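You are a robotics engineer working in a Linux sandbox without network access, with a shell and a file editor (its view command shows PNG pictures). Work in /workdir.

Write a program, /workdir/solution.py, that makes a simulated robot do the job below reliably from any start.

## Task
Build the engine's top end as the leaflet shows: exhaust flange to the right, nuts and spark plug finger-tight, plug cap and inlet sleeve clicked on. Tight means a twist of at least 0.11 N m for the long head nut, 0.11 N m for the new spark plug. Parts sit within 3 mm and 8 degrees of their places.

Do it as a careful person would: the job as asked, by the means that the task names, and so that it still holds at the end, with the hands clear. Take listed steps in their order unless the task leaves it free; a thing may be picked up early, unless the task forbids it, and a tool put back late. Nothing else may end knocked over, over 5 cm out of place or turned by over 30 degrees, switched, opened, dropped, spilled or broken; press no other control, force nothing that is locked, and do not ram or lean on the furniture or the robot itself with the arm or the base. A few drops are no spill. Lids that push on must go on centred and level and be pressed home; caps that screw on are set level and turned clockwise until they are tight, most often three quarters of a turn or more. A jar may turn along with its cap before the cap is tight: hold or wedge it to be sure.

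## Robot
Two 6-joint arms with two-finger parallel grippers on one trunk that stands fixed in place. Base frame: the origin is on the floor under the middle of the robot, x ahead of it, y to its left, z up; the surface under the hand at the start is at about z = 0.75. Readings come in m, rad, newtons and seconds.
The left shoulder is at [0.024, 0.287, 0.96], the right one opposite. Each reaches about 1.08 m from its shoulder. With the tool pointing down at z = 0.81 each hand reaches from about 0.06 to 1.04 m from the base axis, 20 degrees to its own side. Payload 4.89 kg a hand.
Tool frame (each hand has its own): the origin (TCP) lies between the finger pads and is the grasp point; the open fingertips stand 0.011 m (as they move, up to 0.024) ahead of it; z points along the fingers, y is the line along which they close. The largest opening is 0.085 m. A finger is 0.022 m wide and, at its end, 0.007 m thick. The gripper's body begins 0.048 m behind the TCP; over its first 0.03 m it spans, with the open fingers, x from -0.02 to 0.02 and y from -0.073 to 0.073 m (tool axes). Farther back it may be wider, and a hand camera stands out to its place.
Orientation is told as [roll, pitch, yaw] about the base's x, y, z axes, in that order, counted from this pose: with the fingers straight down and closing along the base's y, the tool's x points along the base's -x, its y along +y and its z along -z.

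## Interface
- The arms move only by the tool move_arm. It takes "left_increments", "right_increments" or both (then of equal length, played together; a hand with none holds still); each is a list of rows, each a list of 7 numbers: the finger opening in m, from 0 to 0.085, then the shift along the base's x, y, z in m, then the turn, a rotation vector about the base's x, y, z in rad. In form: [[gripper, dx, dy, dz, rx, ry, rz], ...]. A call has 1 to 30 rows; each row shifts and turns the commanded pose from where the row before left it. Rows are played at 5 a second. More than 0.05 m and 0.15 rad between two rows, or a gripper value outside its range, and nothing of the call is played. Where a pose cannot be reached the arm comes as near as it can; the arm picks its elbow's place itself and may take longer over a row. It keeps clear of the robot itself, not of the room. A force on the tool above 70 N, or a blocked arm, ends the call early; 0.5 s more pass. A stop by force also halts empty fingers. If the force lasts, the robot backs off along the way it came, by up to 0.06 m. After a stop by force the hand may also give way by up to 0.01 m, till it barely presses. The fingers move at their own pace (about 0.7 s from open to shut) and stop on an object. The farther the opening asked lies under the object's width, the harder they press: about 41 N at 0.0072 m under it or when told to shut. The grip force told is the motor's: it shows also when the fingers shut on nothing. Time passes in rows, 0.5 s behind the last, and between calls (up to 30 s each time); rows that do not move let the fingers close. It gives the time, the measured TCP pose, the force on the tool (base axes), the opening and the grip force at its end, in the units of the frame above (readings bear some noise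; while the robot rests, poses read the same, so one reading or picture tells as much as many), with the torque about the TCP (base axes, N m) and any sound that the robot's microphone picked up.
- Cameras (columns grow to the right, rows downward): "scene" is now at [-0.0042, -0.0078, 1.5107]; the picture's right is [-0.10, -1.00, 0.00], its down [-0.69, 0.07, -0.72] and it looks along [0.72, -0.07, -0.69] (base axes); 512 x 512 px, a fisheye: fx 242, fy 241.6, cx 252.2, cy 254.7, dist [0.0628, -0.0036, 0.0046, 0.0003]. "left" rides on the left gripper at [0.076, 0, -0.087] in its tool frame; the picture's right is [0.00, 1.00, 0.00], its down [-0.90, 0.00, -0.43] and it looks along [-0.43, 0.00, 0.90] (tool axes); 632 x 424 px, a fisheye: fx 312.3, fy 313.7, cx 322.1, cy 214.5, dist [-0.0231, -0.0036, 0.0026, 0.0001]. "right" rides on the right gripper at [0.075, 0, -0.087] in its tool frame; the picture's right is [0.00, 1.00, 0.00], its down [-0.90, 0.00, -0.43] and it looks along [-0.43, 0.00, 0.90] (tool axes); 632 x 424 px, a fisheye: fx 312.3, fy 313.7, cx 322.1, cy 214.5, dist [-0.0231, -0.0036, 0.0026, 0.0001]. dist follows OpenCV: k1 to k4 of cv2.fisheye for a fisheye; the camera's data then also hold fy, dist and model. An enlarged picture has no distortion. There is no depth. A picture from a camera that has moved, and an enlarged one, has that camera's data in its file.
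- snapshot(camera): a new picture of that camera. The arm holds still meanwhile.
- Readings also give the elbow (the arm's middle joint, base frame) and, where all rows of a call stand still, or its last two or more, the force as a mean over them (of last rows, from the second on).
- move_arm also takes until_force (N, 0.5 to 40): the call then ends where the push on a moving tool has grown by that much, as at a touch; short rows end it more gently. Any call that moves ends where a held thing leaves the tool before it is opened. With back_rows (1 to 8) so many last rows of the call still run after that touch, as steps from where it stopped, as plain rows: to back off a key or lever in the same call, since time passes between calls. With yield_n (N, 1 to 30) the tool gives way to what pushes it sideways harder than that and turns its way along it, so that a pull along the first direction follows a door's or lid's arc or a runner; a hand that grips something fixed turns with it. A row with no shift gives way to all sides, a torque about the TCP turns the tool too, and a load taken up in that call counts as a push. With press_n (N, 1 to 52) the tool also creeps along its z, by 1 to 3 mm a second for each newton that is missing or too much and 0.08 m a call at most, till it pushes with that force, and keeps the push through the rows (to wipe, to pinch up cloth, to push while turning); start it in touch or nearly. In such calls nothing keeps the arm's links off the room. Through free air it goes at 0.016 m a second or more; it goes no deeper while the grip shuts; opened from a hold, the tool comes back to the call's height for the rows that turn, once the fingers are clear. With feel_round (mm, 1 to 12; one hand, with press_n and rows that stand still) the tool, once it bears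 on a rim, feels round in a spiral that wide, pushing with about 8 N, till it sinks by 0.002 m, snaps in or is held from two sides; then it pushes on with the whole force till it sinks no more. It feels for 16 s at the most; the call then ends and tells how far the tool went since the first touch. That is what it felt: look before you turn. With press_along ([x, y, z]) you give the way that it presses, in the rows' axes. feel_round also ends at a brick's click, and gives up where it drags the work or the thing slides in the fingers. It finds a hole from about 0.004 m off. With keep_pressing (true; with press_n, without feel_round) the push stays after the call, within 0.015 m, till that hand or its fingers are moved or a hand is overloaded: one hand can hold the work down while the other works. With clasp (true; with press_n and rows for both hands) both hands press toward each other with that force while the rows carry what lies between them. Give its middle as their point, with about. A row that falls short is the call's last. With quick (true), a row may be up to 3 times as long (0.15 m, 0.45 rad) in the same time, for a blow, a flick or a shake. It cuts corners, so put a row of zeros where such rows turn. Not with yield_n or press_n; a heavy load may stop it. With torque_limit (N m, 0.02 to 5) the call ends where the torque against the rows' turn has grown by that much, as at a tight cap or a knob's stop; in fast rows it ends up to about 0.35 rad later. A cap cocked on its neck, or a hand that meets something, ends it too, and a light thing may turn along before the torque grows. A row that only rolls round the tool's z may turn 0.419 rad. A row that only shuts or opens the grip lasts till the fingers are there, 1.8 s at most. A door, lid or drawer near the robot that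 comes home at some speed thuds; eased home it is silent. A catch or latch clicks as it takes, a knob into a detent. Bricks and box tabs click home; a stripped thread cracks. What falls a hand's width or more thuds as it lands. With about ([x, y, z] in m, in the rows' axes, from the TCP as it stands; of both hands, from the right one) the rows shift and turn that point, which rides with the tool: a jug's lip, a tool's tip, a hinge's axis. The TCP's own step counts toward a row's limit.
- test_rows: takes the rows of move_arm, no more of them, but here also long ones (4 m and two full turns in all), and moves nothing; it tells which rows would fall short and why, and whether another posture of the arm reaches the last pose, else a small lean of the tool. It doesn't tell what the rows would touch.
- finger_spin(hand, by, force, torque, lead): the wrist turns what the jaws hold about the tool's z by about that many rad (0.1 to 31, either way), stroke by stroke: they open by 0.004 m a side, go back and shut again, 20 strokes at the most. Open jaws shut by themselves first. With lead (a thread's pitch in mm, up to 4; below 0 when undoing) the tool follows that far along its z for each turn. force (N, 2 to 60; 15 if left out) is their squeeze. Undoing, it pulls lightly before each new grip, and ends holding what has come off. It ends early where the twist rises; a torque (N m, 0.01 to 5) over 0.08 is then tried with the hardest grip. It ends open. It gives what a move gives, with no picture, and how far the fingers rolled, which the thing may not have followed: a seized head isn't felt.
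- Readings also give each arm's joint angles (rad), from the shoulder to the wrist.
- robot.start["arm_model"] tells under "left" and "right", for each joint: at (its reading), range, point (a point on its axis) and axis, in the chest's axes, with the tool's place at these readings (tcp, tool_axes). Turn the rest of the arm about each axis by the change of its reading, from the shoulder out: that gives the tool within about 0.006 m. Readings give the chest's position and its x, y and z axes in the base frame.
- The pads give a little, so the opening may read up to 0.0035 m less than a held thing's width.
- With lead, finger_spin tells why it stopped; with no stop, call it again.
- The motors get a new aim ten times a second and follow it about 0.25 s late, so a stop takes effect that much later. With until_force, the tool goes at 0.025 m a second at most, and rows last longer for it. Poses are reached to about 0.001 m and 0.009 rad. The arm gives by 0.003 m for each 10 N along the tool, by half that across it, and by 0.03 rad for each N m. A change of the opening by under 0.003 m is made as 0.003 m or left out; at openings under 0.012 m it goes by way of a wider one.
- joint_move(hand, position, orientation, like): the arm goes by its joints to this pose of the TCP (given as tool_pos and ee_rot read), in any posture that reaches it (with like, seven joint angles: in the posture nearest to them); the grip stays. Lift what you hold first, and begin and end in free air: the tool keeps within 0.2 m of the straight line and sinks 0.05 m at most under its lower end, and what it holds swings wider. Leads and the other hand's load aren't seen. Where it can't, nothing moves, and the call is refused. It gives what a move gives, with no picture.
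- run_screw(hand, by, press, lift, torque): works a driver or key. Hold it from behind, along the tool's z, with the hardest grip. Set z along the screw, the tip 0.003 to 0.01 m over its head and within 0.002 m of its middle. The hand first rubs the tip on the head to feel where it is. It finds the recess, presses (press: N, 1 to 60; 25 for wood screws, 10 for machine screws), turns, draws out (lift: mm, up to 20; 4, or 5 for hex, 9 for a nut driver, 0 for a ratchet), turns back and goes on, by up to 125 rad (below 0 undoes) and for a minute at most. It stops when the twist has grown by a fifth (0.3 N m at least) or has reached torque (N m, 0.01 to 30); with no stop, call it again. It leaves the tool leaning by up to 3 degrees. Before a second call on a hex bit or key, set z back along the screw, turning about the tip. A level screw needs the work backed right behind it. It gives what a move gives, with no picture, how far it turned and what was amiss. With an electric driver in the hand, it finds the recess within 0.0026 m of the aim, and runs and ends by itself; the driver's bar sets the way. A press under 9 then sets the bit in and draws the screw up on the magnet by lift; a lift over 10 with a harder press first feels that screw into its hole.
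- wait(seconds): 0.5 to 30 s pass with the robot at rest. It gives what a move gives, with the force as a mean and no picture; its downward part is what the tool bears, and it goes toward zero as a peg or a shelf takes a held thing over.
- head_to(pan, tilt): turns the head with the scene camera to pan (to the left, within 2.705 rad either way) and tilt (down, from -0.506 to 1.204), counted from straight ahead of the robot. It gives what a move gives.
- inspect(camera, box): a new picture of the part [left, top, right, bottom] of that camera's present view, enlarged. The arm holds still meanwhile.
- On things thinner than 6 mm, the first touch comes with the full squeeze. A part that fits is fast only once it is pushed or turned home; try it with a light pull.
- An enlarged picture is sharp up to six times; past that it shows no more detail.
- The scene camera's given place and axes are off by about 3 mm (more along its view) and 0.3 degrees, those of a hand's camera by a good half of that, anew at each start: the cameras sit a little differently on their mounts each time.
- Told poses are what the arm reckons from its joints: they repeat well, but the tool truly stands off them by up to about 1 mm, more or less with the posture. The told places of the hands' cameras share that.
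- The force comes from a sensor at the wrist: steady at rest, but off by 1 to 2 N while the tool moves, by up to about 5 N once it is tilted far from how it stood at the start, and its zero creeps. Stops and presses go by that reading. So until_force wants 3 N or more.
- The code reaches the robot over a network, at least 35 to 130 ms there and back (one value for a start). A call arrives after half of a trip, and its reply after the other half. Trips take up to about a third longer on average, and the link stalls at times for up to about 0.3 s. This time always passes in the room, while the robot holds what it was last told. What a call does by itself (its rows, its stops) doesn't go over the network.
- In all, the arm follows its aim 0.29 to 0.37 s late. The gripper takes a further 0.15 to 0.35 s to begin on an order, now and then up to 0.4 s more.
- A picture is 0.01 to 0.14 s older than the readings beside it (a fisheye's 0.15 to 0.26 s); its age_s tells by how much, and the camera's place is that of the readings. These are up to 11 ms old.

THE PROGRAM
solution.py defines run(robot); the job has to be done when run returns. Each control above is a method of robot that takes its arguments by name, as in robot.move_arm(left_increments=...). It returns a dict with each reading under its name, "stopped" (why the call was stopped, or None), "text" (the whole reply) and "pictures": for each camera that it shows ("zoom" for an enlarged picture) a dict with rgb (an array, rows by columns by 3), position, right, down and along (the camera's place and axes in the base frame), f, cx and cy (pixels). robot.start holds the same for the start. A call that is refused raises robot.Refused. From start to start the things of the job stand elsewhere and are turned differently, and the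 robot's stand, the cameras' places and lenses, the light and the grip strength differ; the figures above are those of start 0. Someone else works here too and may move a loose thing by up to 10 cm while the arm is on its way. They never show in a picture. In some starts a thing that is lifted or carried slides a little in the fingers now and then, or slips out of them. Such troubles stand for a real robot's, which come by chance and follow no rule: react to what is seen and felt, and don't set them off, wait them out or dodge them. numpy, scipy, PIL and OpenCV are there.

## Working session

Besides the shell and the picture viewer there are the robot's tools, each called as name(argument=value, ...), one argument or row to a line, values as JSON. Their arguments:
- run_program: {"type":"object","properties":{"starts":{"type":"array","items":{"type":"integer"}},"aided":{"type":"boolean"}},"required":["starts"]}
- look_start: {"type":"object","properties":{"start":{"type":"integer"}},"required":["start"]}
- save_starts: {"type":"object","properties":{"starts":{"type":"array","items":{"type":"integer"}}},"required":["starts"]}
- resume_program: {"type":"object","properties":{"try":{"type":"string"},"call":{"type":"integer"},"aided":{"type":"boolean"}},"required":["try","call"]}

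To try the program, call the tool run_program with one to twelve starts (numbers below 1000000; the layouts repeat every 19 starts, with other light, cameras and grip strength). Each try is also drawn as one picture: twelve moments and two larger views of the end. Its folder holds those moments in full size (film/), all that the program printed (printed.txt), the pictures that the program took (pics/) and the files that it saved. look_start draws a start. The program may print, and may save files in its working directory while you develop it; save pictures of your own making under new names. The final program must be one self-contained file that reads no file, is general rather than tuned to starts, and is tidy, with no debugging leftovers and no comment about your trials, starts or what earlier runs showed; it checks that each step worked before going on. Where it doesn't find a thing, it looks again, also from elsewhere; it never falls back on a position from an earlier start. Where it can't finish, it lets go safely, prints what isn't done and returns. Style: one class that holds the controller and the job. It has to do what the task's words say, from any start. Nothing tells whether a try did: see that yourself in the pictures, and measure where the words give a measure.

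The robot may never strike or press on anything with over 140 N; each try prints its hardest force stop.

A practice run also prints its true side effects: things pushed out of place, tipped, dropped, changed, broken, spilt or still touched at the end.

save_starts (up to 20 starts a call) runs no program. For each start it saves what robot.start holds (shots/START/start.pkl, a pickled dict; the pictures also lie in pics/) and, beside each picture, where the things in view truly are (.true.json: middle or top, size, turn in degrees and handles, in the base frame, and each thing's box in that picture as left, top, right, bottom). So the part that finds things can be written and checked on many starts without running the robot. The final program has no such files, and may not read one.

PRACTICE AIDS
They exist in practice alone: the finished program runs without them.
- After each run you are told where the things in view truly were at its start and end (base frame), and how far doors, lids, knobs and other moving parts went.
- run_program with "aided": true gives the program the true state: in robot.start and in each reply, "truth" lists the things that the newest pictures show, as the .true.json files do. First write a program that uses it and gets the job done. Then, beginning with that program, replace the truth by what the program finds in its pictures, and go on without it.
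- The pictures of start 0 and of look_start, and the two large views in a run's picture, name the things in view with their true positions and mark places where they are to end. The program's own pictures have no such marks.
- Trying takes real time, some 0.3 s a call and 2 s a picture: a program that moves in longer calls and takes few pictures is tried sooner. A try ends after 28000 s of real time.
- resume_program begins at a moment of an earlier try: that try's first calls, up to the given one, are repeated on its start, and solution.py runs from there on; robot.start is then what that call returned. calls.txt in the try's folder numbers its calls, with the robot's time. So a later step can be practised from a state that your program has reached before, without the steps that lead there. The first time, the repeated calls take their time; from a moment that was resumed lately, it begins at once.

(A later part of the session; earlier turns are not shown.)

run_program(
  starts=[49,50,51,52,53,54,55,56,57,58,59,60],
)

```text
start 49: the program ran to its end; ended at 2040 s after 628 calls; force stops 0; side effects: none; picture: runs/039_start49/film.png
truly, at the start (base frame, m): green foot gasket middle [0.805, 0.215, 0.763], turned -90.0 degrees; cylinder barrel middle [0.722, 0.078, 0.785], turned 94.0 degrees; copper head gasket middle [0.681, 0.215, 0.763], turned -92.0 degrees; cylinder head middle [0.855, 0.08, 0.765], turned 81.0 degrees; hollow dowel middle [0.635, -0.223, 0.758], turned 158.0 degrees; hollow dowel middle [0.847, -0.391, 0.758], turned -66.0 degrees; head washer middle [0.743, -0.268, 0.763], turned -90.0 degrees; head washer middle [0.651, -0.268, 0.763], turned -90.0 degrees; head washer middle [0.697, -0.268, 0.763],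 turned -90.0 degrees; head washer middle [0.789, -0.268, 0.763], turned -90.0 degrees; long head nut middle [0.659, -0.344, 0.756], turned 158.0 degrees; long head nut middle [0.801, -0.412, 0.756], turned -156.0 degrees; long head nut middle [0.884, -0.256, 0.756], turned -1.0 degrees; long head nut middle [0.739, -0.377, 0.756], turned -38.0 degrees; new spark plug middle [0.695, -0.568, 0.76], turned 146.0 degrees; red plug cap middle [0.885, -0.306, 0.76], turned 176.0 degrees
truly, at the end (base frame, m): green foot gasket middle [0.775, -0.119, 0.799], turned -91.0 degrees; cylinder barrel middle [0.775, -0.127, 0.834], turned -91.0 degrees; copper head gasket middle [0.775, -0.12, 0.87], turned -90.0 degrees; cylinder head middle [0.775, -0.12, 0.886], turned 90.0 degrees; hollow dowel middle [0.807, -0.152, 0.806], turned 101.0 degrees; hollow dowel middle [0.743, -0.087, 0.806], turned 102.0 degrees; head washer middle [0.742, -0.087, 0.888], turned -135.0 degrees; head washer middle [0.807, -0.087, 0.888], turned -44.0 degrees; head washer middle [0.807, -0.152, 0.888], turned -135.0 degrees; head washer middle [0.743, -0.152, 0.888], turned -44.0 degrees; long head nut middle [0.742, -0.087, 0.901], turned 18.0 degrees; long head nut middle [0.808, -0.087, 0.901], turned -108.0 degrees; long head nut middle [0.808, -0.153, 0.901], turned -112.0 degrees; long head nut middle [0.742, -0.153, 0.901], turned -103.0 degrees; new spark plug middle [0.775, -0.12, 0.912], turned -8.0 degrees; red plug cap middle [0.775, -0.12, 0.942], turned -83.0 degrees
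[-0.  -0.   0.1]
    fit 241_cap_fit_in_seat q 0.85 d [ 0.4 -0.3  0.1] t [-0.1 -0.5 -0. ]
  SEAT red plug cap (array([ 0.6, -0.3,  0.1]), np.float64(0.5))
1978.0 #592 r until_force=4: tcp [  0.3   0.2 239.2] F [ 0.2 -0.4  1.3] gap 0.0/30.6 stopped in row 9 (right hand): FORCE
1979.7 #593 r press_n=15: tcp [  0.1   0.3 238.1] F [-2.5 -1.4 13.4] gap 0.0/27.9 heard: snap
1981.0 #594 r press_n=1: tcp [  0.1   0.3 238.2] F [-0.1 -0.5  1.1] gap 0.0/27.6 
    fit 242_plug_engine_in q 0.40 d [ 1.2 -0.1  0. ] t [ 0. -0.  0.]
    fit 243_cap_fit_in_seat q 0.85 d [ 0.2 -0.  -0.1] t [-0.1 -0.6 -0. ]
  SEAT red plug cap (array([ 0.4, -0.1, -0.1]), np.float64(0.6))
STATE n16 call 597 clock 1984.2
===== 16 inlet sleeve
    stock 244 at [  51. -465.] + -
    fit 245_sleeve_measure q 0.85 d [-1.2  0.   0.1] t [-0. -0. -0.]
    fit 246_sleeve_measure q 0.66 d [0.3 0.1 0. ] t [-0. -0. -0.]
  pick inlet sleeve right at [  49.3 -464.7   16.1] lean 7 w 35/44 cost 0.2 -> seat
    fit 247_sleeve_measure q 0.80 d [-0.7  0.3  0.3] t [-0. -0.  0.]
1998.0 #604 r until_force=6: tcp [  45.8 -464.    36.5] F [ 0.2 -0.2  0.2] gap 44.8/0.0 
2000.8 #606 r jaws 31.0: tcp [  45.8 -464.    37. ] F [-0.3 -0.1  0.9] gap 31.6/2.1 
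    fit 248_engine_engine_in q 0.74 d [ 1.3 -0.2  0.1] t [-0.  0.  0.]
    fit 249_sleeve_check_grip q 0.73 d [-0.1 -0.4 -0. ] t [-0.  -0.5  0. ]
2016.5 #614 r settled [-0.8  0.2 -0.6]: tcp [-84.3   0.1  91.9] part [-81.5  -0.2  55.3] F [-0.1  0.  -1.1] gap 34.7/12.3 
2018.8 #615 r until_force=5: tcp [-84.1   0.1  82.4] part [-81.3  -0.2  45.8] F [-0.5 -0.4  2.5] gap 34.7/12.4 
    fit 250_sleeve_check_grip q 0.68 d [0.1 0.1 0.1] t [ 0.  0. -0.]
2020.9 #617 r jaws 39.7: tcp [-84.1   0.2  81.2] part [-81.4  -0.   44.6] F [-0.4 -0.1  0.1] gap 40.0/0.0 
    fit 251_engine_engine_in q 1.00 d [ 0.2 -0.8  0.1] t [-0.  0.  0.]
    fit 252_sleeve_fit_in_seat q 0.68 d [1.  0.3 0.4] t [-0.2 -0.5 -0. ]
  SEAT inlet sleeve (array([1.1, 0.2, 0.4]), np.float64(0.5))
2029.8 #622 r until_force=4: tcp [-82.4  -0.1 100.7] F [-0.2 -0.1  0.9] gap 23.5/0.0 stopped in row 9 (right hand): FORCE
2031.5 #623 r press_n=15: tcp [-82.6   0.1  99.4] F [-3.7 -0.9 13.1] gap 24.1/1.0 heard: snap
2032.8 #624 r press_n=1: tcp [-82.6   0.1  99.6] F [ 0.5 -0.7  0.7] gap 23.5/0.1 
    fit 253_engine_engine_in q 1.00 d [ 0.1 -0.8 -0. ] t [-0.  0.  0.]
    fit 254_sleeve_fit_in_seat q 0.71 d [0.3 0.1 0.1] t [-0.2 -0.5 -0. ]
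  SEAT inlet sleeve (array([0.4, 0.1, 0.1]), np.float64(0.6))
The top end is built.

start 50: the program ran to its end; ended at 664 s after 208 calls; force stops 2, the hardest at 98 N; side effects: none; picture: runs/039_start50/film.png
truly, at the start (base frame, m): green foot gasket middle [0.805, 0.315, 0.763], turned -90.0 degrees; cylinder barrel middle [0.645, 0.179, 0.785], turned 81.0 degrees; copper head gasket middle [0.682, 0.315, 0.763], turned -90.0 degrees; cylinder head middle [0.791, 0.14, 0.765], turned -19.0 degrees; hollow dowel middle [0.625, -0.115, 0.758], turned 159.0 degrees; hollow dowel middle [0.77, -0.37, 0.758], turned -30.0 degrees; head washer middle [0.743, -0.168, 0.763], turned -90.0 degrees; head washer middle [0.651, -0.168, 0.763], turned -90.0 degrees; head washer middle [0.697, -0.168, 0.763], turned -90.0 degrees; head washer middle [0.789, -0.168, 0.763], turned -90.0 degrees; long head nut middle [0.717, -0.289, 0.756], turned -99.0 degrees; long head nut middle [0.632, -0.251, 0.756], turned 115.0 degrees; long head nut middle [0.843, -0.157, 0.756], turned -116.0 degrees; long head nut middle [0.794, -0.13, 0.756], turned -19.0 degrees; new spark plug middle [0.823, -0.308, 0.76], turned -21.0 degrees; red plug cap middle [0.828, -0.236, 0.773], turned -105.0 degrees
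truly, at the end (base frame, m): green foot gasket middle [0.817, 0.055, 0.787], turned -151.0 degrees; cylinder barrel middle [0.645, 0.179, 0.785], turned 81.0 degrees; copper head gasket middle [0.682, 0.315, 0.763], turned -90.0 degrees; cylinder head middle [0.791, 0.14, 0.765], turned -19.0 degrees; hollow dowel middle [0.808, -0.053, 0.806], turned 84.0 degrees; hollow dowel middle [0.742, 0.012, 0.806], turned 90.0 degrees; head washer middle [0.743, -0.168, 0.763], turned -90.0 degrees; head washer middle [0.651, -0.168, 0.763], turned -90.0 degrees; head washer middle [0.697, -0.168, 0.763], turned -90.0 degrees; head washer middle [0.789, -0.168, 0.763], turned -90.0 degrees; long head nut middle [0.717, -0.289, 0.756], turned -99.0 degrees; long head nut middle [0.632, -0.251, 0.756], turned 115.0 degrees; long head nut middle [0.843, -0.157, 0.756], turned -116.0 degrees; long head nut middle [0.794, -0.13, 0.756], turned -19.0 degrees; new spark plug middle [0.823, -0.308, 0.76], turned -21.0 degrees; red plug cap middle [0.828, -0.236, 0.773], turned -105.0 degrees
: tcp [ 15.1 114.4 164. ] part [ 33.8  82.9 147.3] F [-0.1  0.5 -0.8] gap 25.2/0.1 stops so far: 2, the hardest at 98 N
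    stock 058 at [ 31. 336.] + -
    stock 059 at [101. 330.] + -
    stock 060 at [101. 170.] + -
    stock 061 at [-79. 170.] + -
    stock 062 at [-79. 330.] + -
    stock 063 at [-80. -60.] + nut[46, -128]1.4 nut[7, -111]1.2 -
    stock 064 at [100. -60.] + - nut[46, -128]1.4 nut[7, -111]1.2
    stock 065 at [  99. -260.] + cap[53, -216]1.5 - capL[58, -214]1.6
    stock 066 at [ -81. -260.] + capL[58, -214]1.6 nut[10, -121]1.2 nut[48, -144]1.1 - cap[53, -216]1.5 nut[-128, -238]1.1
    stock 067 at [ -82. -460.] + -
    stock 068 at [  98. -460.] + -
    stock 069 at [ 31. 336.] + -
    stock 070 at [121. 380.] + -
    stock 071 at [121. 220.] + -
    stock 072 at [-99. 220.] + -
    stock 073 at [-99. 380.] + -
    stock 074 at [-100.  -10.] + nut[6, -109]1.2 - nut[10, -121]1.2
    stock 075 at [-101. -210.] + - nut[6, -109]1.2
    stock 076 at [-101. -410.] + nut[-72, -280]1.1 nut[-58, -281]1.0 -
    stock 077 at [ 119. -410.] + -
    stock 078 at [ 119. -210.] + cap[54, -214]1.7 - capL[58, -214]1.6 washer[15, -147]1.7 nut[48, -144]1.1
    stock 079 at [120. -10.] + - nutL[22, -109]1.5 nutL[68, -137]1.5
    stock 080 at [ 31. 336.] + -
    stock 081 at [141. 330.] + -
    stock 082 at [-119.  170.] + -
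    stock 083 at [-119.  330.] + -
    stock 084 at [-120.  -60.] + nutL[17, -107]1.6 washer[13, -147]1.9 - washer[-123, -146]1.4
    stock 085 at [-121. -260.] + washer[-124, -147]1.7 nut[6, -131]1.4 - nut[-72, -280]1.1 nut[-58, -281]1.0
    stock 086 at [-122. -460.] + -
    stock 087 at [ 138. -460.] + -
    stock 088 at [ 139. -260.] + nutL[68, -136]1.7 nut[22, -124]1.2 nut[64, -148]1.0 - nut[6, -131]1.4
    stock 089 at [140. -60.] + - nut[22, -124]1.2 nut[64, -148]1.0
    stock 090 at [ 31. 336.] + - gasket[-93, 336]1.3
    stock 091 at [161. 379.] + -
    stock 092 at [-139.  220.] + gasket[-91, 334]1.5 -
    stock 093 at [-139.  380.] + - gasket[-91, 334]1.5
    stock 094 at [-140.  -10.] + -
    stock 095 at [-141. -210.] + - washer[-123, -148]1.8
    stock 096 at [-141. -410.] + -
    stock 097 at [ 159. -411.] + -
    stock 098 at [ 159. -211.] + -
Stopped: no green foot gasket can be found.
Not done: green foot gasket, cylinder barrel, copper head gasket, cylinder head, head washer, head washer, head washer, head washer, long head nut, long head nut, long head nut, long head nut, new spark plug, red plug cap, inlet sleeve.

start 51: the program ran to its end; ended at 2100 s after 625 calls; force stops 0; side effects: none; picture: runs/039_start51/film.png
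truly, at the start (base frame, m): green foot gasket middle [0.855, 0.365, 0.763], turned -90.0 degrees; cylinder barrel middle [0.756, 0.227, 0.785], turned -2.0 degrees; copper head gasket middle [0.732, 0.365, 0.763], turned -90.0 degrees; cylinder head middle [0.906, 0.234, 0.765], turned -72.0 degrees; head washer middle [0.793, -0.118, 0.763], turned -90.0 degrees; head washer middle [0.701, -0.118, 0.763], turned -90.0 degrees; head washer middle [0.747, -0.118, 0.763], turned -90.0 degrees; head washer middle [0.837, -0.118, 0.763], turned -91.0 degrees; long head nut middle [0.668, -0.235, 0.756], turned 166.0 degrees; long head nut middle [0.74, -0.239, 0.756], turned 152.0 degrees; long head nut middle [0.872, -0.191, 0.756], turned -32.0 degrees; long head nut middle [0.701, -0.183, 0.762], turned -59.0 degrees; new spark plug middle [0.8, -0.316, 0.76], turned 117.0 degrees; red plug cap middle [0.812, -0.24, 0.76], turned -111.0 degrees; inlet sleeve middle [0.914, -0.349, 0.766], turned 85.0 degrees
truly, at the end (base frame, m): green foot gasket middle [0.825, 0.029, 0.799], turned 180.0 degrees; cylinder barrel middle [0.825, 0.023, 0.834], turned -90.0 degrees; copper head gasket middle [0.825, 0.029, 0.87], turned 180.0 degrees; cylinder head middle [0.825, 0.03, 0.886], turned -91.0 degrees; head washer middle [0.858, 0.062, 0.888], turned -47.0 degrees; head washer middle [0.793, -0.002, 0.888], turned -45.0 degrees; head washer middle [0.793, 0.063, 0.888], turned -138.0 degrees; long head nut middle [0.858, -0.003, 0.901], turned -80.0 degrees; long head nut middle [0.792, 0.062, 0.901], turned 7.0 degrees; long head nut middle [0.792, -0.003, 0.901], turned -106.0 degrees; long head nut middle [0.858, 0.062, 0.901], turned -104.0 degrees; new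 spark plug middle [0.825, 0.03, 0.912], turned -96.0 degrees; red plug cap middle [0.825, 0.03, 0.942], turned -40.0 degrees; inlet sleeve middle [0.743, 0.03, 0.81], turned 99.0 degrees
] F [-2.5  0.7 26.2] gap 0.0/30.7 heard: snap
2013.1 #587 l press_n=1: tcp [ -1.8  -0.2 238.3] F [-0.2 -0.4  3.4] gap 0.0/30.5 
    fit 243_plug_engine_in q 0.48 d [ 1.8 -1.   0. ] t [-0.  -0.   0.1]
    fit 244_cap_fit_in_seat q 0.75 d [ 0.1 -0.1 -0.2] t [-0.  -0.8  0. ]
  SEAT red plug cap (array([ 0.5, -0.1, -0.2]), np.float64(0.8))
STATE n16 call 591 clock 2024.8
===== 16 inlet sleeve
    stock 245 at [  87. -378.] + -
    fit 246_sleeve_measure q 0.87 d [-0.6 -0.4  0.2] t [ 0. -0. -0.]
    fit 247_sleeve_measure q 0.65 d [0.6 0.6 0. ] t [ 0. -0. -0.]
  pick inlet sleeve right at [  90.  -378.7   16.2] lean 7 w 35/44 cost 0.2 -> seat
    fit 248_sleeve_measure q 0.77 d [-0.6 -0.5  0.4] t [-0. -0. -0.]
2038.4 #598 r until_force=6: tcp [  87.7 -379.4   38. ] F [-0.6  0.8  0.8] gap 43.7/0.0 
2041.3 #600 r jaws 31.0: tcp [  87.7 -379.4   38.2] F [-0.4  0.9  1.6] gap 31.5/4.2 
    fit 249_engine_engine_in q 0.80 d [ 1.4 -0.5  0. ] t [-0.  0.  0.]
    fit 250_sleeve_check_grip q 0.69 d [ 0.6 -0.   0.1] t [-0.  -0.5  0. ]
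2058.1 #608 r settled [-0.6  0.  -0.5]: tcp [-82.1  -0.8  93.2] part [-81.2  -0.6  55.4] F [-0.6  1.2  0.4] gap 35.0/13.8 
2060.4 #609 r until_force=5: tcp [-82.   -0.8  83.5] part [-81.1  -0.6  45.7] F [-0.9  1.3  2.7] gap 35.0/13.7 
    fit 251_sleeve_check_grip q 0.70 d [-0.1  0.1 -0.1] t [-0.  -0.1  0. ]
2062.4 #611 r jaws 40.0: tcp [-82.   -0.8  82. ] part [-81.1  -0.5  44.4] F [-1.   1.1  0.8] gap 39.9/0.1 
    fit 252_engine_engine_in q 1.00 d [ 0.6 -0.6 -0. ] t [-0. -0. -0.]
    fit 253_sleeve_fit_in_seat q 0.65 d [0.9 0.  0.3] t [-0.  -0.5 -0. ]
    fit 254_sleeve_fit_in_seat q 0.66 d [ 0.2 -0.  -1.5] t [ 0.1 -0.7  0. ]
  SEAT inlet sleeve (array([1.1, 0. , 0.3]), np.float64(0.5))
2079.1 #617 l until_force=4: tcp [-83.2  -0.3 100.6] F [-0.8 -0.5  1.7] gap 22.8/0.0 stopped in row 9 (left hand): FORCE
2080.8 #618 l press_n=15: tcp [-83.1  -0.5 100.4] F [-4.1  0.9 16.4] gap 23.2/0.8 
2082.5 #619 l press_n=28: tcp [-83.9  -0.8  99.5] F [-9.4  2.3 27.8] gap 23.6/2.3 heard: snap
2083.9 #620 l press_n=1: tcp [-83.   -0.4  99.4] F [-0.6 -0.4  1. ] gap 22.8/0.0 
    fit 255_engine_engine_in q 1.00 d [ 0.5 -0.5  0.1] t [-0.  0. -0.]
    fit 256_sleeve_fit_in_seat q 0.64 d [ 0.3 -0.1  0. ] t [-0.3 -0.6 -0. ]
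    fit 257_sleeve_fit_in_seat q 0.65 d [-0.2 -0.1 -2.5] t [-0.2 -0.7 -0. ]
    fit 258_sleeve_fit_in_seat q 0.62 d [-1.1 -0.4 -6.5] t [-1.  -0.4  0. ]
  SEAT inlet sleeve (array([ 0.5, -0.2,  0. ]), np.float64(0.6))
The top end is built.

start 52: the program ran to its end; ended at 2014 s after 638 calls; force stops 0; side effects: none; picture: runs/039_start52/film.png
truly, at the start (base frame, m): green foot gasket middle [0.805, 0.265, 0.763], turned -90.0 degrees; cylinder barrel middle [0.668, 0.091, 0.785], turned -122.0 degrees; copper head gasket middle [0.682, 0.265, 0.763], turned -90.0 degrees; cylinder head middle [0.826, 0.133, 0.765], turned -88.0 degrees; hollow dowel middle [0.747, -0.457, 0.758], turned -145.0 degrees; hollow dowel middle [0.845, -0.283, 0.758], turned -95.0 degrees; head washer middle [0.743, -0.218, 0.763], turned -90.0 degrees; head washer middle [0.651, -0.218, 0.763], turned -90.0 degrees; head washer middle [0.697, -0.218, 0.763], turned -90.0 degrees; head washer middle [0.789, -0.218, 0.763], turned -90.0 degrees; long head nut middle [0.602, -0.196, 0.756], turned 49.0 degrees; long head nut middle [0.694, -0.364, 0.756], turned 172.0 degrees; long head nut middle [0.924, -0.266, 0.756], turned -74.0 degrees; long head nut middle [0.838, -0.186, 0.756], turned 74.0 degrees; new spark plug middle [0.652, -0.458, 0.76], turned 118.0 degrees; red plug cap middle [0.771, -0.328, 0.76], turned -142.0 degrees
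truly, at the end (base frame, m): green foot gasket middle [0.775, -0.07, 0.799], turned -179.0 degrees; cylinder barrel middle [0.775, -0.077, 0.834], turned -90.0 degrees; copper head gasket middle [0.775, -0.07, 0.87], turned 0.0 degrees; cylinder head middle [0.775, -0.07, 0.886], turned -90.0 degrees; hollow dowel middle [0.743, -0.038, 0.806], turned -26.0 degrees; hollow dowel middle [0.808, -0.103, 0.806], turned -109.0 degrees; head washer middle [0.807, -0.103, 0.888], turned -133.0 degrees; head washer middle [0.742, -0.037, 0.888], turned -134.0 degrees; head washer middle [0.808, -0.037, 0.888], turned -37.0 degrees; head washer middle [0.743, -0.102, 0.888], turned -45.0 degrees; long head nut middle [0.742, -0.103, 0.901], turned 19.0 degrees; long head nut middle [0.742, -0.038, 0.901], turned 124.0 degrees; long head nut middle [0.808, -0.038, 0.901], turned -106.0 degrees; long head nut middle [0.807, -0.103, 0.901], turned 70.0 degrees; new spark plug middle [0.775, -0.07, 0.912], turned 85.0 degrees; red plug cap middle [0.775, -0.07, 0.942], turned -66.0 degrees
   0.  238.4] F [-0.2  0.2  2.2] gap 0.0/28.1 
    fit 223_plug_engine_in q 0.48 d [0.2 0.6 0. ] t [ 0. -0.  0.]
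    fit 224_cap_fit_in_seat q 0.82 d [ 0.   0.  -0.3] t [-0.  -0.7 -0. ]
  SEAT red plug cap (array([ 0.3,  0. , -0.3]), np.float64(0.8))
STATE n16 call 604 clock 1951.2
===== 16 inlet sleeve
    stock 225 at [ 146. -287.] + -
    fit 226_sleeve_measure q 0.83 d [-0.9 -0.4  0.2] t [-0. -0. -0.]
    fit 227_sleeve_measure q 0.44 d [-0.2 -0.6 -0.1] t [0. 0. 0.]
  pick inlet sleeve right at [ 145.9 -287.6   16.2] lean 7 w 35/44 cost 0.2 -> seat
    fit 228_sleeve_measure q 0.83 d [-0.4 -0.2  0. ] t [ 0. -0. -0.]
1964.0 #611 r until_force=6: tcp [ 142.6 -287.9   36.6] F [-0.8  0.5  0.3] gap 44.4/0.1 
1966.7 #613 r jaws 31.0: tcp [ 142.5 -287.9   37. ] F [-1.   0.4  0.8] gap 30.8/2.0 
    fit 229_engine_engine_in q 0.94 d [ 0.2 -0.2 -0. ] t [ 0. -0.  0.]
    fit 230_sleeve_check_grip q 0.79 d [ 0.2  0.2 -0.2] t [-0.  -0.3  0. ]
1986.5 #622 r settled [ 0.3 -0.2  0.5]: tcp [-84.   -1.3  93.1] part [-81.7  -0.5  56.4] F [-0.5  1.1 -1.1] gap 34.8/14.7 
1988.2 #623 r until_force=5: tcp [-84.2  -1.3  89.2] part [-81.9  -0.5  52.5] F [-0.5  0.5 -1. ] gap 34.8/15.4 stopped in row 6 (right hand): FORCE
1990.7 #624 r press_n=8 feel_round=3: tcp [-85.2  -1.4  81.8] part [-82.6  -0.5  45.2] F [-0.4  0.4  0.1] gap 34.8/15.2 the right tool went since the first touch: [-0.0009, -0.0004, -0.0064] | stopped in row 3 (right hand): it sank and bears again, or is held from two sides
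    fit 231_sleeve_check_grip q 0.70 d [-0.1 -0.1 -0.2] t [-0.  1.  0.]
1992.9 #626 r jaws 39.8: tcp [-85.2  -1.3  81.8] part [-82.8  -0.5  45.4] F [-0.2  0.4 -0.3] gap 40.0/0.1 
    fit 232_engine_engine_in q 0.69 d [-0.1 -0.1 -0.1] t [ 0. -0. -0.]
    fit 233_sleeve_fit_in_seat q 0.74 d [ 0.9 -0.3  0.5] t [-0.1 -0.5  0. ]
  SEAT inlet sleeve (array([ 1.1, -0.3,  0.5]), np.float64(0.5))
2002.0 #631 r until_force=4: tcp [-82.1  -0.3 100.9] F [-0.7  1.  -0.2] gap 22.8/0.1 stopped in row 8 (right hand): FORCE
2003.7 #632 r press_n=15: tcp [-82.   -0.1 100.7] F [-4.8 -1.  15.4] gap 23.2/1.5 
2005.4 #633 r press_n=28: tcp [-82.3   0.   99.5] F [-9.4 -2.5 26.7] gap 23.6/3.1 heard: snap
2006.7 #634 r press_n=1: tcp [-81.8   0.1  99.5] F [-1.6  0.6  2.4] gap 22.8/0.0 
    fit 234_engine_engine_in q 1.00 d [-1.1 -0.4 -0.1] t [-0. -0. -0.]
    fit 235_sleeve_fit_in_seat q 0.73 d [ 0.3 -0.1  0.3] t [-0.2 -0.5 -0. ]
  SEAT inlet sleeve (array([ 0.5, -0.1,  0.3]), np.float64(0.6))
The top end is built.

start 53: the program ran to its end; ended at 20 s after 17 calls; force stops 0; side effects: none; picture: runs/039_start53/film.png
truly, at the start (base frame, m): green foot gasket middle [0.805, 0.265, 0.763], turned -90.0 degrees; cylinder barrel middle [0.679, 0.091, 0.785], turned -28.0 degrees; copper head gasket middle [0.682, 0.265, 0.763], turned -90.0 degrees; cylinder head middle [0.833, 0.126, 0.765], turned -98.0 degrees; hollow dowel middle [0.686, -0.327, 0.758], turned -107.0 degrees; hollow dowel middle [0.859, -0.197, 0.758], turned 178.0 degrees; head washer middle [0.743, -0.218, 0.763], turned -90.0 degrees; head washer middle [0.65, -0.218, 0.763], turned -90.0 degrees; head washer middle [0.697, -0.218, 0.763], turned -90.0 degrees; head washer middle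 [0.789, -0.218, 0.763], turned -90.0 degrees; long head nut middle [0.608, -0.366, 0.756], turned 58.0 degrees; long head nut middle [0.722, -0.278, 0.756], turned 102.0 degrees; long head nut middle [0.909, -0.292, 0.756], turned -38.0 degrees; long head nut middle [0.777, -0.351, 0.756], turned 166.0 degrees; new spark plug middle [0.668, -0.506, 0.76], turned 174.0 degrees; red plug cap middle [0.723, -0.407, 0.76], turned 74.0 degrees
truly, at the end (base frame, m): green foot gasket middle [0.805, 0.265, 0.763], turned -90.0 degrees; cylinder barrel middle [0.679, 0.091, 0.785], turned -28.0 degrees; copper head gasket middle [0.682, 0.265, 0.763], turned -90.0 degrees; cylinder head middle [0.833, 0.126, 0.765], turned -98.0 degrees; hollow dowel middle [0.686, -0.327, 0.758], turned -107.0 degrees; hollow dowel middle [0.859, -0.197, 0.758], turned 178.0 degrees; head washer middle [0.743, -0.218, 0.763], turned -90.0 degrees; head washer middle [0.65, -0.218, 0.763], turned -90.0 degrees; head washer middle [0.697, -0.218, 0.763], turned -90.0 degrees; head washer middle [0.789, -0.218, 0.763], turned -90.0 degrees; long head nut middle [0.608, -0.366, 0.756], turned 58.0 degrees; long head nut middle [0.722, -0.278, 0.756], turned 102.0 degrees; long head nut middle [0.909, -0.292, 0.756], turned -38.0 degrees; long head nut middle [0.777, -0.351, 0.756], turned 166.0 degrees; new spark plug middle [0.668, -0.506, 0.76], turned 174.0 degrees; red plug cap middle [0.723, -0.407, 0.76], turned 74.0 degrees
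Stopped: the engine and its leaflet are not in sight.
Not done: hollow dowel, hollow dowel, green foot gasket, cylinder barrel, copper head gasket, cylinder head, head washer, head washer, head washer, head washer, long head nut, long head nut, long head nut, long head nut, new spark plug, red plug cap, inlet sleeve.

start 54: the program ran to its end; ended at 2067 s after 671 calls; force stops 0; side effects: none; picture: runs/039_start54/film.png
truly, at the start (base frame, m): green foot gasket middle [0.805, 0.265, 0.763], turned -90.0 degrees; cylinder barrel middle [0.679, 0.116, 0.785], turned 158.0 degrees; copper head gasket middle [0.682, 0.265, 0.763], turned -90.0 degrees; cylinder head middle [0.845, 0.113, 0.765], turned -45.0 degrees; hollow dowel middle [0.827, -0.282, 0.758], turned -125.0 degrees; hollow dowel middle [0.793, -0.335, 0.758], turned -29.0 degrees; head washer middle [0.743, -0.218, 0.763], turned -90.0 degrees; head washer middle [0.651, -0.218, 0.763], turned -90.0 degrees; head washer middle [0.697, -0.218, 0.763], turned -90.0 degrees; head washer middle [0.789, -0.218, 0.763], turned -90.0 degrees; long head nut middle [0.629, -0.274, 0.756], turned -23.0 degrees; long head nut middle [0.672, -0.307, 0.756], turned 109.0 degrees; long head nut middle [0.903, -0.148, 0.756], turned 158.0 degrees; long head nut middle [0.766, -0.181, 0.756], turned -158.0 degrees; new spark plug middle [0.698, -0.406, 0.76], turned -14.0 degrees; red plug cap middle [0.88, -0.31, 0.76], turned 91.0 degrees
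truly, at the end (base frame, m): green foot gasket middle [0.774, -0.07, 0.799], turned -180.0 degrees; cylinder barrel middle [0.775, -0.077, 0.834], turned -90.0 degrees; copper head gasket middle [0.775, -0.071, 0.87], turned 0.0 degrees; cylinder head middle [0.775, -0.07, 0.886], turned -91.0 degrees; hollow dowel middle [0.807, -0.103, 0.806], turned -154.0 degrees; hollow dowel middle [0.742, -0.037, 0.806], turned 33.0 degrees; head washer middle [0.742, -0.103, 0.888], turned -45.0 degrees; head washer middle [0.808, -0.038, 0.888], turned -46.0 degrees; head washer middle [0.742, -0.037, 0.888], turned -135.0 degrees; head washer middle [0.807, -0.103, 0.888], turned -134.0 degrees; long head nut middle [0.742, -0.038, 0.901], turned -171.0 degrees; long head nut middle [0.808, -0.038, 0.901], turned 15.0 degrees; long head nut middle [0.807, -0.103, 0.901], turned -111.0 degrees; new spark plug middle [0.775, -0.07, 0.912], turned -156.0 degrees; red plug cap middle [0.775, -0.07, 0.942], turned -80.0 degrees; inlet sleeve middle [0.693, -0.07, 0.81], turned 177.0 degrees
ss_n=1: tcp [ -0.2   0.  238.5] F [ 2.  -0.1  2.4] gap 0.0/24.0 
    fit 293_plug_engine_in q 0.62 d [ 1.1 -0.5  0. ] t [-0. -0.  0.]
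    fit 294_cap_fit_in_seat q 0.82 d [-0.   0.  -0.1] t [-0.1 -0.6 -0. ]
  SEAT red plug cap (array([ 0.2, -0. , -0.1]), np.float64(0.6))
STATE n16 call 638 clock 2012.3
===== 16 inlet sleeve
    stock 295 at [  -5. -316.] + -
    fit 296_sleeve_measure q 0.89 d [-0.3 -1.1  0.2] t [-0. -0. -0.]
    fit 297_sleeve_measure q 0.56 d [ 0.7 -1.5 -0.1] t [-0. -0.  0.]
  pick inlet sleeve right at [  -7.4 -316.1   16.2] lean 7 w 35/44 cost 0.2 -> seat
    fit 298_sleeve_measure q 0.80 d [-0.3  0.5  0.3] t [-0. -0.  0.]
2024.5 #645 r until_force=6: tcp [ -10.5 -315.3   37.6] F [2.1 0.3 0. ] gap 43.6/0.1 
2027.3 #647 r jaws 31.0: tcp [ -10.4 -315.3   38. ] F [2.2 0.5 0.7] gap 31.7/2.9 
    fit 299_engine_engine_in q 0.83 d [ 1.2 -0.2  0. ] t [-0.  0.  0.]
    fit 300_sleeve_check_grip q 0.73 d [-0.5 -0.9 -0.1] t [-0.  -0.4  0. ]
2040.0 #655 r settled [0.1 0.7 0.8]: tcp [-83.7   0.   94. ] part [-80.7   0.6  56.7] F [ 1.6  0.1 -1. ] gap 34.9/10.9 
2041.7 #656 r until_force=5: tcp [-83.7  -0.4  90.9] part [-80.7   0.2  53.6] F [ 1.6 -0.3 -1. ] gap 34.9/11.2 stopped in row 6 (right hand): FORCE
2044.1 #657 r press_n=8 feel_round=3: tcp [-84.1  -0.5  82.5] part [-80.9   0.1  45.2] F [ 1.3 -0.2  0.6] gap 34.9/11.0 the right tool went since the first touch: [-0.0007, -0.0002, -0.0076] | stopped in row 3 (right hand): it sank and bears again, or is held from two sides
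    fit 301_sleeve_check_grip q 0.71 d [-0.1  0.1 -0.4] t [ 0.   0.3 -0. ]
2046.0 #659 r jaws 39.9: tcp [-84.1  -0.5  82.5] part [-81.    0.2  45.6] F [1.8 0.1 0.2] gap 40.0/0.1 
    fit 302_engine_engine_in q 1.00 d [ 0.1 -0.9  0.1] t [-0.  0.  0.]
    fit 303_sleeve_fit_in_seat q 0.68 d [0.8 0.5 0.5] t [-0.2 -0.4 -0. ]
  SEAT inlet sleeve (array([1. , 0.4, 0.5]), np.float64(0.5))
2054.2 #664 r until_force=4: tcp [-82.4  -0.4 101. ] F [1.4 0.1 0.9] gap 22.7/0.0 stopped in row 8 (right hand): FORCE
2055.9 #665 r press_n=15: tcp [-82.2  -0.3 100.7] F [-1.5 -1.3 14.7] gap 23.0/1.1 
2057.6 #666 r press_n=28: tcp [-82.4  -0.3  99.6] F [-6.  -2.7 26.7] gap 24.1/3.5 heard: snap
2058.8 #667 r press_n=1: tcp [-82.4  -0.7  99.8] F [ 1.  -0.5  2.2] gap 22.7/0.0 
    fit 304_engine_engine_in q 0.97 d [ 0.1 -0.8  0.1] t [-0.  0. -0.]
    fit 305_sleeve_fit_in_seat q 0.70 d [0.4 0.2 0.1] t [-0.2 -0.5 -0. ]
  SEAT inlet sleeve (array([0.5, 0.1, 0.1]), np.float64(0.5))
The top end is built.

start 55: the program ran to its end; ended at 1959 s after 630 calls; force stops 0; side effects: none; picture: runs/039_start55/film.png
truly, at the start (base frame, m): green foot gasket middle [0.805, 0.265, 0.763], turned -90.0 degrees; cylinder barrel middle [0.67, 0.079, 0.785], turned -94.0 degrees; copper head gasket middle [0.682, 0.265, 0.763], turned -90.0 degrees; cylinder head middle [0.843, 0.126, 0.765], turned -113.0 degrees; hollow dowel middle [0.9, -0.074, 0.758], turned -155.0 degrees; hollow dowel middle [0.833, -0.376, 0.758], turned -115.0 degrees; head washer middle [0.743, -0.218, 0.763], turned -90.0 degrees; head washer middle [0.651, -0.218, 0.763], turned -90.0 degrees; head washer middle [0.697, -0.218, 0.763], turned -90.0 degrees; head washer middle [0.789, -0.218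, 0.763], turned -90.0 degrees; long head nut middle [0.69, -0.326, 0.756], turned 39.0 degrees; long head nut middle [0.666, -0.275, 0.756], turned 125.0 degrees; long head nut middle [0.927, -0.274, 0.756], turned -2.0 degrees; long head nut middle [0.92, -0.169, 0.756], turned 64.0 degrees; new spark plug middle [0.756, -0.324, 0.76], turned 149.0 degrees; red plug cap middle [0.889, -0.35, 0.76], turned 32.0 degrees
truly, at the end (base frame, m): green foot gasket middle [0.776, -0.07, 0.799], turned 180.0 degrees; cylinder barrel middle [0.775, -0.077, 0.834], turned -90.0 degrees; copper head gasket middle [0.776, -0.07, 0.87], turned 0.0 degrees; cylinder head middle [0.775, -0.07, 0.886], turned -90.0 degrees; hollow dowel middle [0.743, -0.038, 0.806], turned 91.0 degrees; head washer middle [0.807, -0.037, 0.888], turned -45.0 degrees; head washer middle [0.808, -0.102, 0.888], turned -130.0 degrees; head washer middle [0.742, -0.037, 0.888], turned -135.0 degrees; head washer middle [0.743, -0.103, 0.888], turned -46.0 degrees; long head nut middle [0.808, -0.038, 0.901], turned 77.0 degrees; long head nut middle [0.742, -0.103, 0.901], turned 18.0 degrees; new spark plug middle [0.775, -0.07, 0.912], turned -160.0 degrees; red plug cap middle [0.775, -0.07, 0.942], turned -64.0 degrees; inlet sleeve middle [0.693, -0.07, 0.81], turned -171.0 degrees
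.3] F [-0.2  0.2 14.4] gap 0.0/30.2 
1894.4 #595 r press_n=28: tcp [  0.5   0.5 238.3] F [-0.5  0.7 27.1] gap 0.0/29.8 heard: snap
1895.6 #596 r press_n=1: tcp [  0.5   0.6 238.4] F [1.6 0.3 1.6] gap 0.0/32.6 
    fit 249_plug_engine_in q 0.45 d [ 1.1 -0.3  0. ] t [-0.  -0.  -0.2]
    fit 250_cap_fit_in_seat q 0.81 d [ 0.1 -0.2 -0.2] t [-0.  -0.8  0. ]
  SEAT red plug cap (array([ 0.4, -0.2, -0.2]), np.float64(0.8))
STATE n16 call 599 clock 1898.8
===== 16 inlet sleeve
    stock 251 at [ -17. -450.] + -
    fit 252_sleeve_measure q 0.89 d [-0.2  0.5  0.2] t [-0. -0.  0.]
    fit 253_sleeve_measure q 0.62 d [ 0.8  0.2 -0. ] t [ 0. -0.  0.]
  pick inlet sleeve right at [ -18.9 -449.1   16.2] lean 7 w 35/44 cost 0.2 -> seat
    fit 254_sleeve_measure q 0.79 d [-0.6  0.2  0.2] t [-0. -0.  0.]
1912.3 #606 r until_force=6: tcp [ -22.6 -448.6   38. ] F [0.6 0.1 0.4] gap 43.5/0.0 
1915.0 #608 r jaws 31.0: tcp [ -22.6 -448.6   38.2] F [1.  0.2 1.2] gap 31.7/1.7 
    fit 255_engine_engine_in q 0.91 d [ 0.9 -0.7  0. ] t [-0. -0.  0.]
1929.2 #615 r settled [-0.6 -0.3  0. ]: tcp [-84.6  -2.2  93.8] part [-81.6  -0.7  55.9] F [ 0.9  0.3 -0.3] gap 34.7/16.2 
1930.8 #616 r until_force=5: tcp [-84.8  -2.   90.7] part [-81.9  -0.6  52.8] F [0.8 0.9 0. ] gap 34.7/15.9 stopped in row 5 (right hand): FORCE
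1937.0 #617 r press_n=8 feel_round=3: tcp [-84.   -0.7  81.4] part [-81.3   0.4  43.5] F [ 1.7 -0.1 -1.3] gap 34.7/15.7 the right tool went since the first touch: [0.0006, 0.0008, -0.0018] | heard: snap | stopped in row 3 (right hand): it sank and bears again, or is held from two sides
    fit 256_sleeve_check_grip q 0.66 d [ 1.  -0.4  0.1] t [-0.  -0.3  0. ]
1938.8 #619 r jaws 39.7: tcp [-84.   -0.9  82.6] part [-82.1  -0.4  44.5] F [ 0.6  0.4 -0.3] gap 40.0/0.0 
    fit 257_engine_engine_in q 0.68 d [-0.2 -0.5 -0. ] t [-0. -0.  0.]
    fit 258_sleeve_fit_in_seat q 0.65 d [ 0.3 -0.2 -0. ] t [-0.1 -0.5 -0. ]
  SEAT inlet sleeve (array([ 0.5, -0.3, -0. ]), np.float64(0.5))
1947.7 #624 r until_force=4: tcp [-81.7   0.3  99.6] F [0.5 0.7 1.7] gap 23.7/0.0 stopped in row 8 (right hand): FORCE
1949.3 #625 r press_n=15: tcp [-81.7   0.4  99.5] F [-2.6 -0.7 15.3] gap 24.0/1.2 
1950.6 #626 r press_n=1: tcp [-81.7   0.3  99.6] F [0.6 0.6 1. ] gap 23.7/0.1 
    fit 259_engine_engine_in q 1.00 d [-0.3 -1.   0. ] t [-0. -0.  0.]
    fit 260_sleeve_fit_in_seat q 0.70 d [0.3 0.  0.1] t [-0.3 -0.6 -0. ]
  SEAT inlet sleeve (array([ 0.4, -0.1,  0.1]), np.float64(0.7))
The top end is built.

start 56: the program ran to its end; ended at 840 s after 273 calls; force stops 0; side effects: en barrel on the floor; picture: runs/039_start56/film.png
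truly, at the start (base frame, m): green foot gasket middle [0.805, 0.265, 0.763], turned -90.0 degrees; cylinder barrel middle [0.646, 0.076, 0.785], turned 100.0 degrees; copper head gasket middle [0.682, 0.265, 0.763], turned -90.0 degrees; cylinder head middle [0.824, 0.124, 0.765], turned -61.0 degrees; hollow dowel middle [0.858, -0.418, 0.758], turned -5.0 degrees; hollow dowel middle [0.899, -0.176, 0.758], turned -177.0 degrees; head washer middle [0.743, -0.218, 0.763], turned -90.0 degrees; head washer middle [0.652, -0.217, 0.763], turned -92.0 degrees; head washer middle [0.697, -0.218, 0.763], turned -90.0 degrees; head washer middle [0.789, -0.218, 0.763], turned -90.0 degrees; long head nut middle [0.645, -0.274, 0.756], turned 172.0 degrees; long head nut middle [0.75, -0.268, 0.756], turned 161.0 degrees; long head nut middle [0.836, -0.324, 0.756], turned -104.0 degrees; long head nut middle [0.815, -0.175, 0.756], turned 89.0 degrees; new spark plug middle [0.614, -0.328, 0.76], turned -64.0 degrees; red plug cap middle [0.904, -0.315, 0.76], turned -82.0 degrees
truly, at the end (base frame, m): green foot gasket middle [0.776, -0.07, 0.799], turned 180.0 degrees; cylinder barrel middle [0.629, -0.121, 0.035], turned 64.0 degrees; copper head gasket middle [0.682, 0.265, 0.763], turned -90.0 degrees; cylinder head middle [0.824, 0.124, 0.765], turned -61.0 degrees; hollow dowel middle [0.743, -0.038, 0.806], turned 175.0 degrees; hollow dowel middle [0.808, -0.103, 0.806], turned -148.0 degrees; head washer middle [0.743, -0.218, 0.763], turned -90.0 degrees; head washer middle [0.652, -0.217, 0.763], turned -92.0 degrees; head washer middle [0.697, -0.218, 0.763], turned -90.0 degrees; head washer middle [0.789, -0.218, 0.763], turned -90.0 degrees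; long head nut middle [0.645, -0.274, 0.756], turned 172.0 degrees; long head nut middle [0.75, -0.268, 0.756], turned 161.0 degrees; long head nut middle [0.836, -0.324, 0.756], turned -104.0 degrees; long head nut middle [0.815, -0.175, 0.756], turned 89.0 degrees; new spark plug middle [0.614, -0.328, 0.76], turned -64.0 degrees; red plug cap middle [0.904, -0.315, 0.76], turned -82.0 degrees
066 at [120. -10.] + washer[15, -148]2.0 -
    stock 067 at [120. 220.] + -
    stock 068 at [120. 380.] + -
    stock 069 at [-100.  380.] + -
    stock 070 at [-100.  220.] + -
    stock 071 at [-63.  41.] + -
    stock 072 at [-80. -60.] + nut[26, -104]1.1 nut[-38, -195]1.0 -
    stock 073 at [100. -60.] + - nut[26, -104]1.1
    stock 074 at [ 100. -260.] + nut[46, -119]1.1 -
    stock 075 at [ -80. -260.] + nut[46, -253]1.2 nut[22, -118]1.1 - nut[-38, -195]1.0
    stock 076 at [ -80. -460.] + -
    stock 077 at [ 100. -460.] + -
    stock 078 at [100. 170.] + -
    stock 079 at [100. 330.] + -
    stock 080 at [-80. 330.] + -
    stock 081 at [-80. 170.] + -
    stock 082 at [-63.  41.] + -
    stock 083 at [-100.  -10.] + - nut[22, -118]1.1
    stock 084 at [-100. -210.] + nut[40, -250]1.3 - nut[46, -253]1.2
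    stock 085 at [-100. -410.] + -
    stock 086 at [ 120. -410.] + -
    stock 087 at [ 120. -210.] + - washer[15, -148]1.6 nut[40, -250]1.3 nut[46, -119]1.1
    stock 088 at [120. -10.] + washer[16, -148]2.0 -
    stock 089 at [120. 220.] + -
    stock 090 at [120. 380.] + -
    stock 091 at [-100.  380.] + -
    stock 092 at [-100.  220.] + -
    stock 093 at [-63.  41.] + -
    stock 094 at [-120.  -60.] + nut[23, -105]1.1 - washer[-121, -148]1.3
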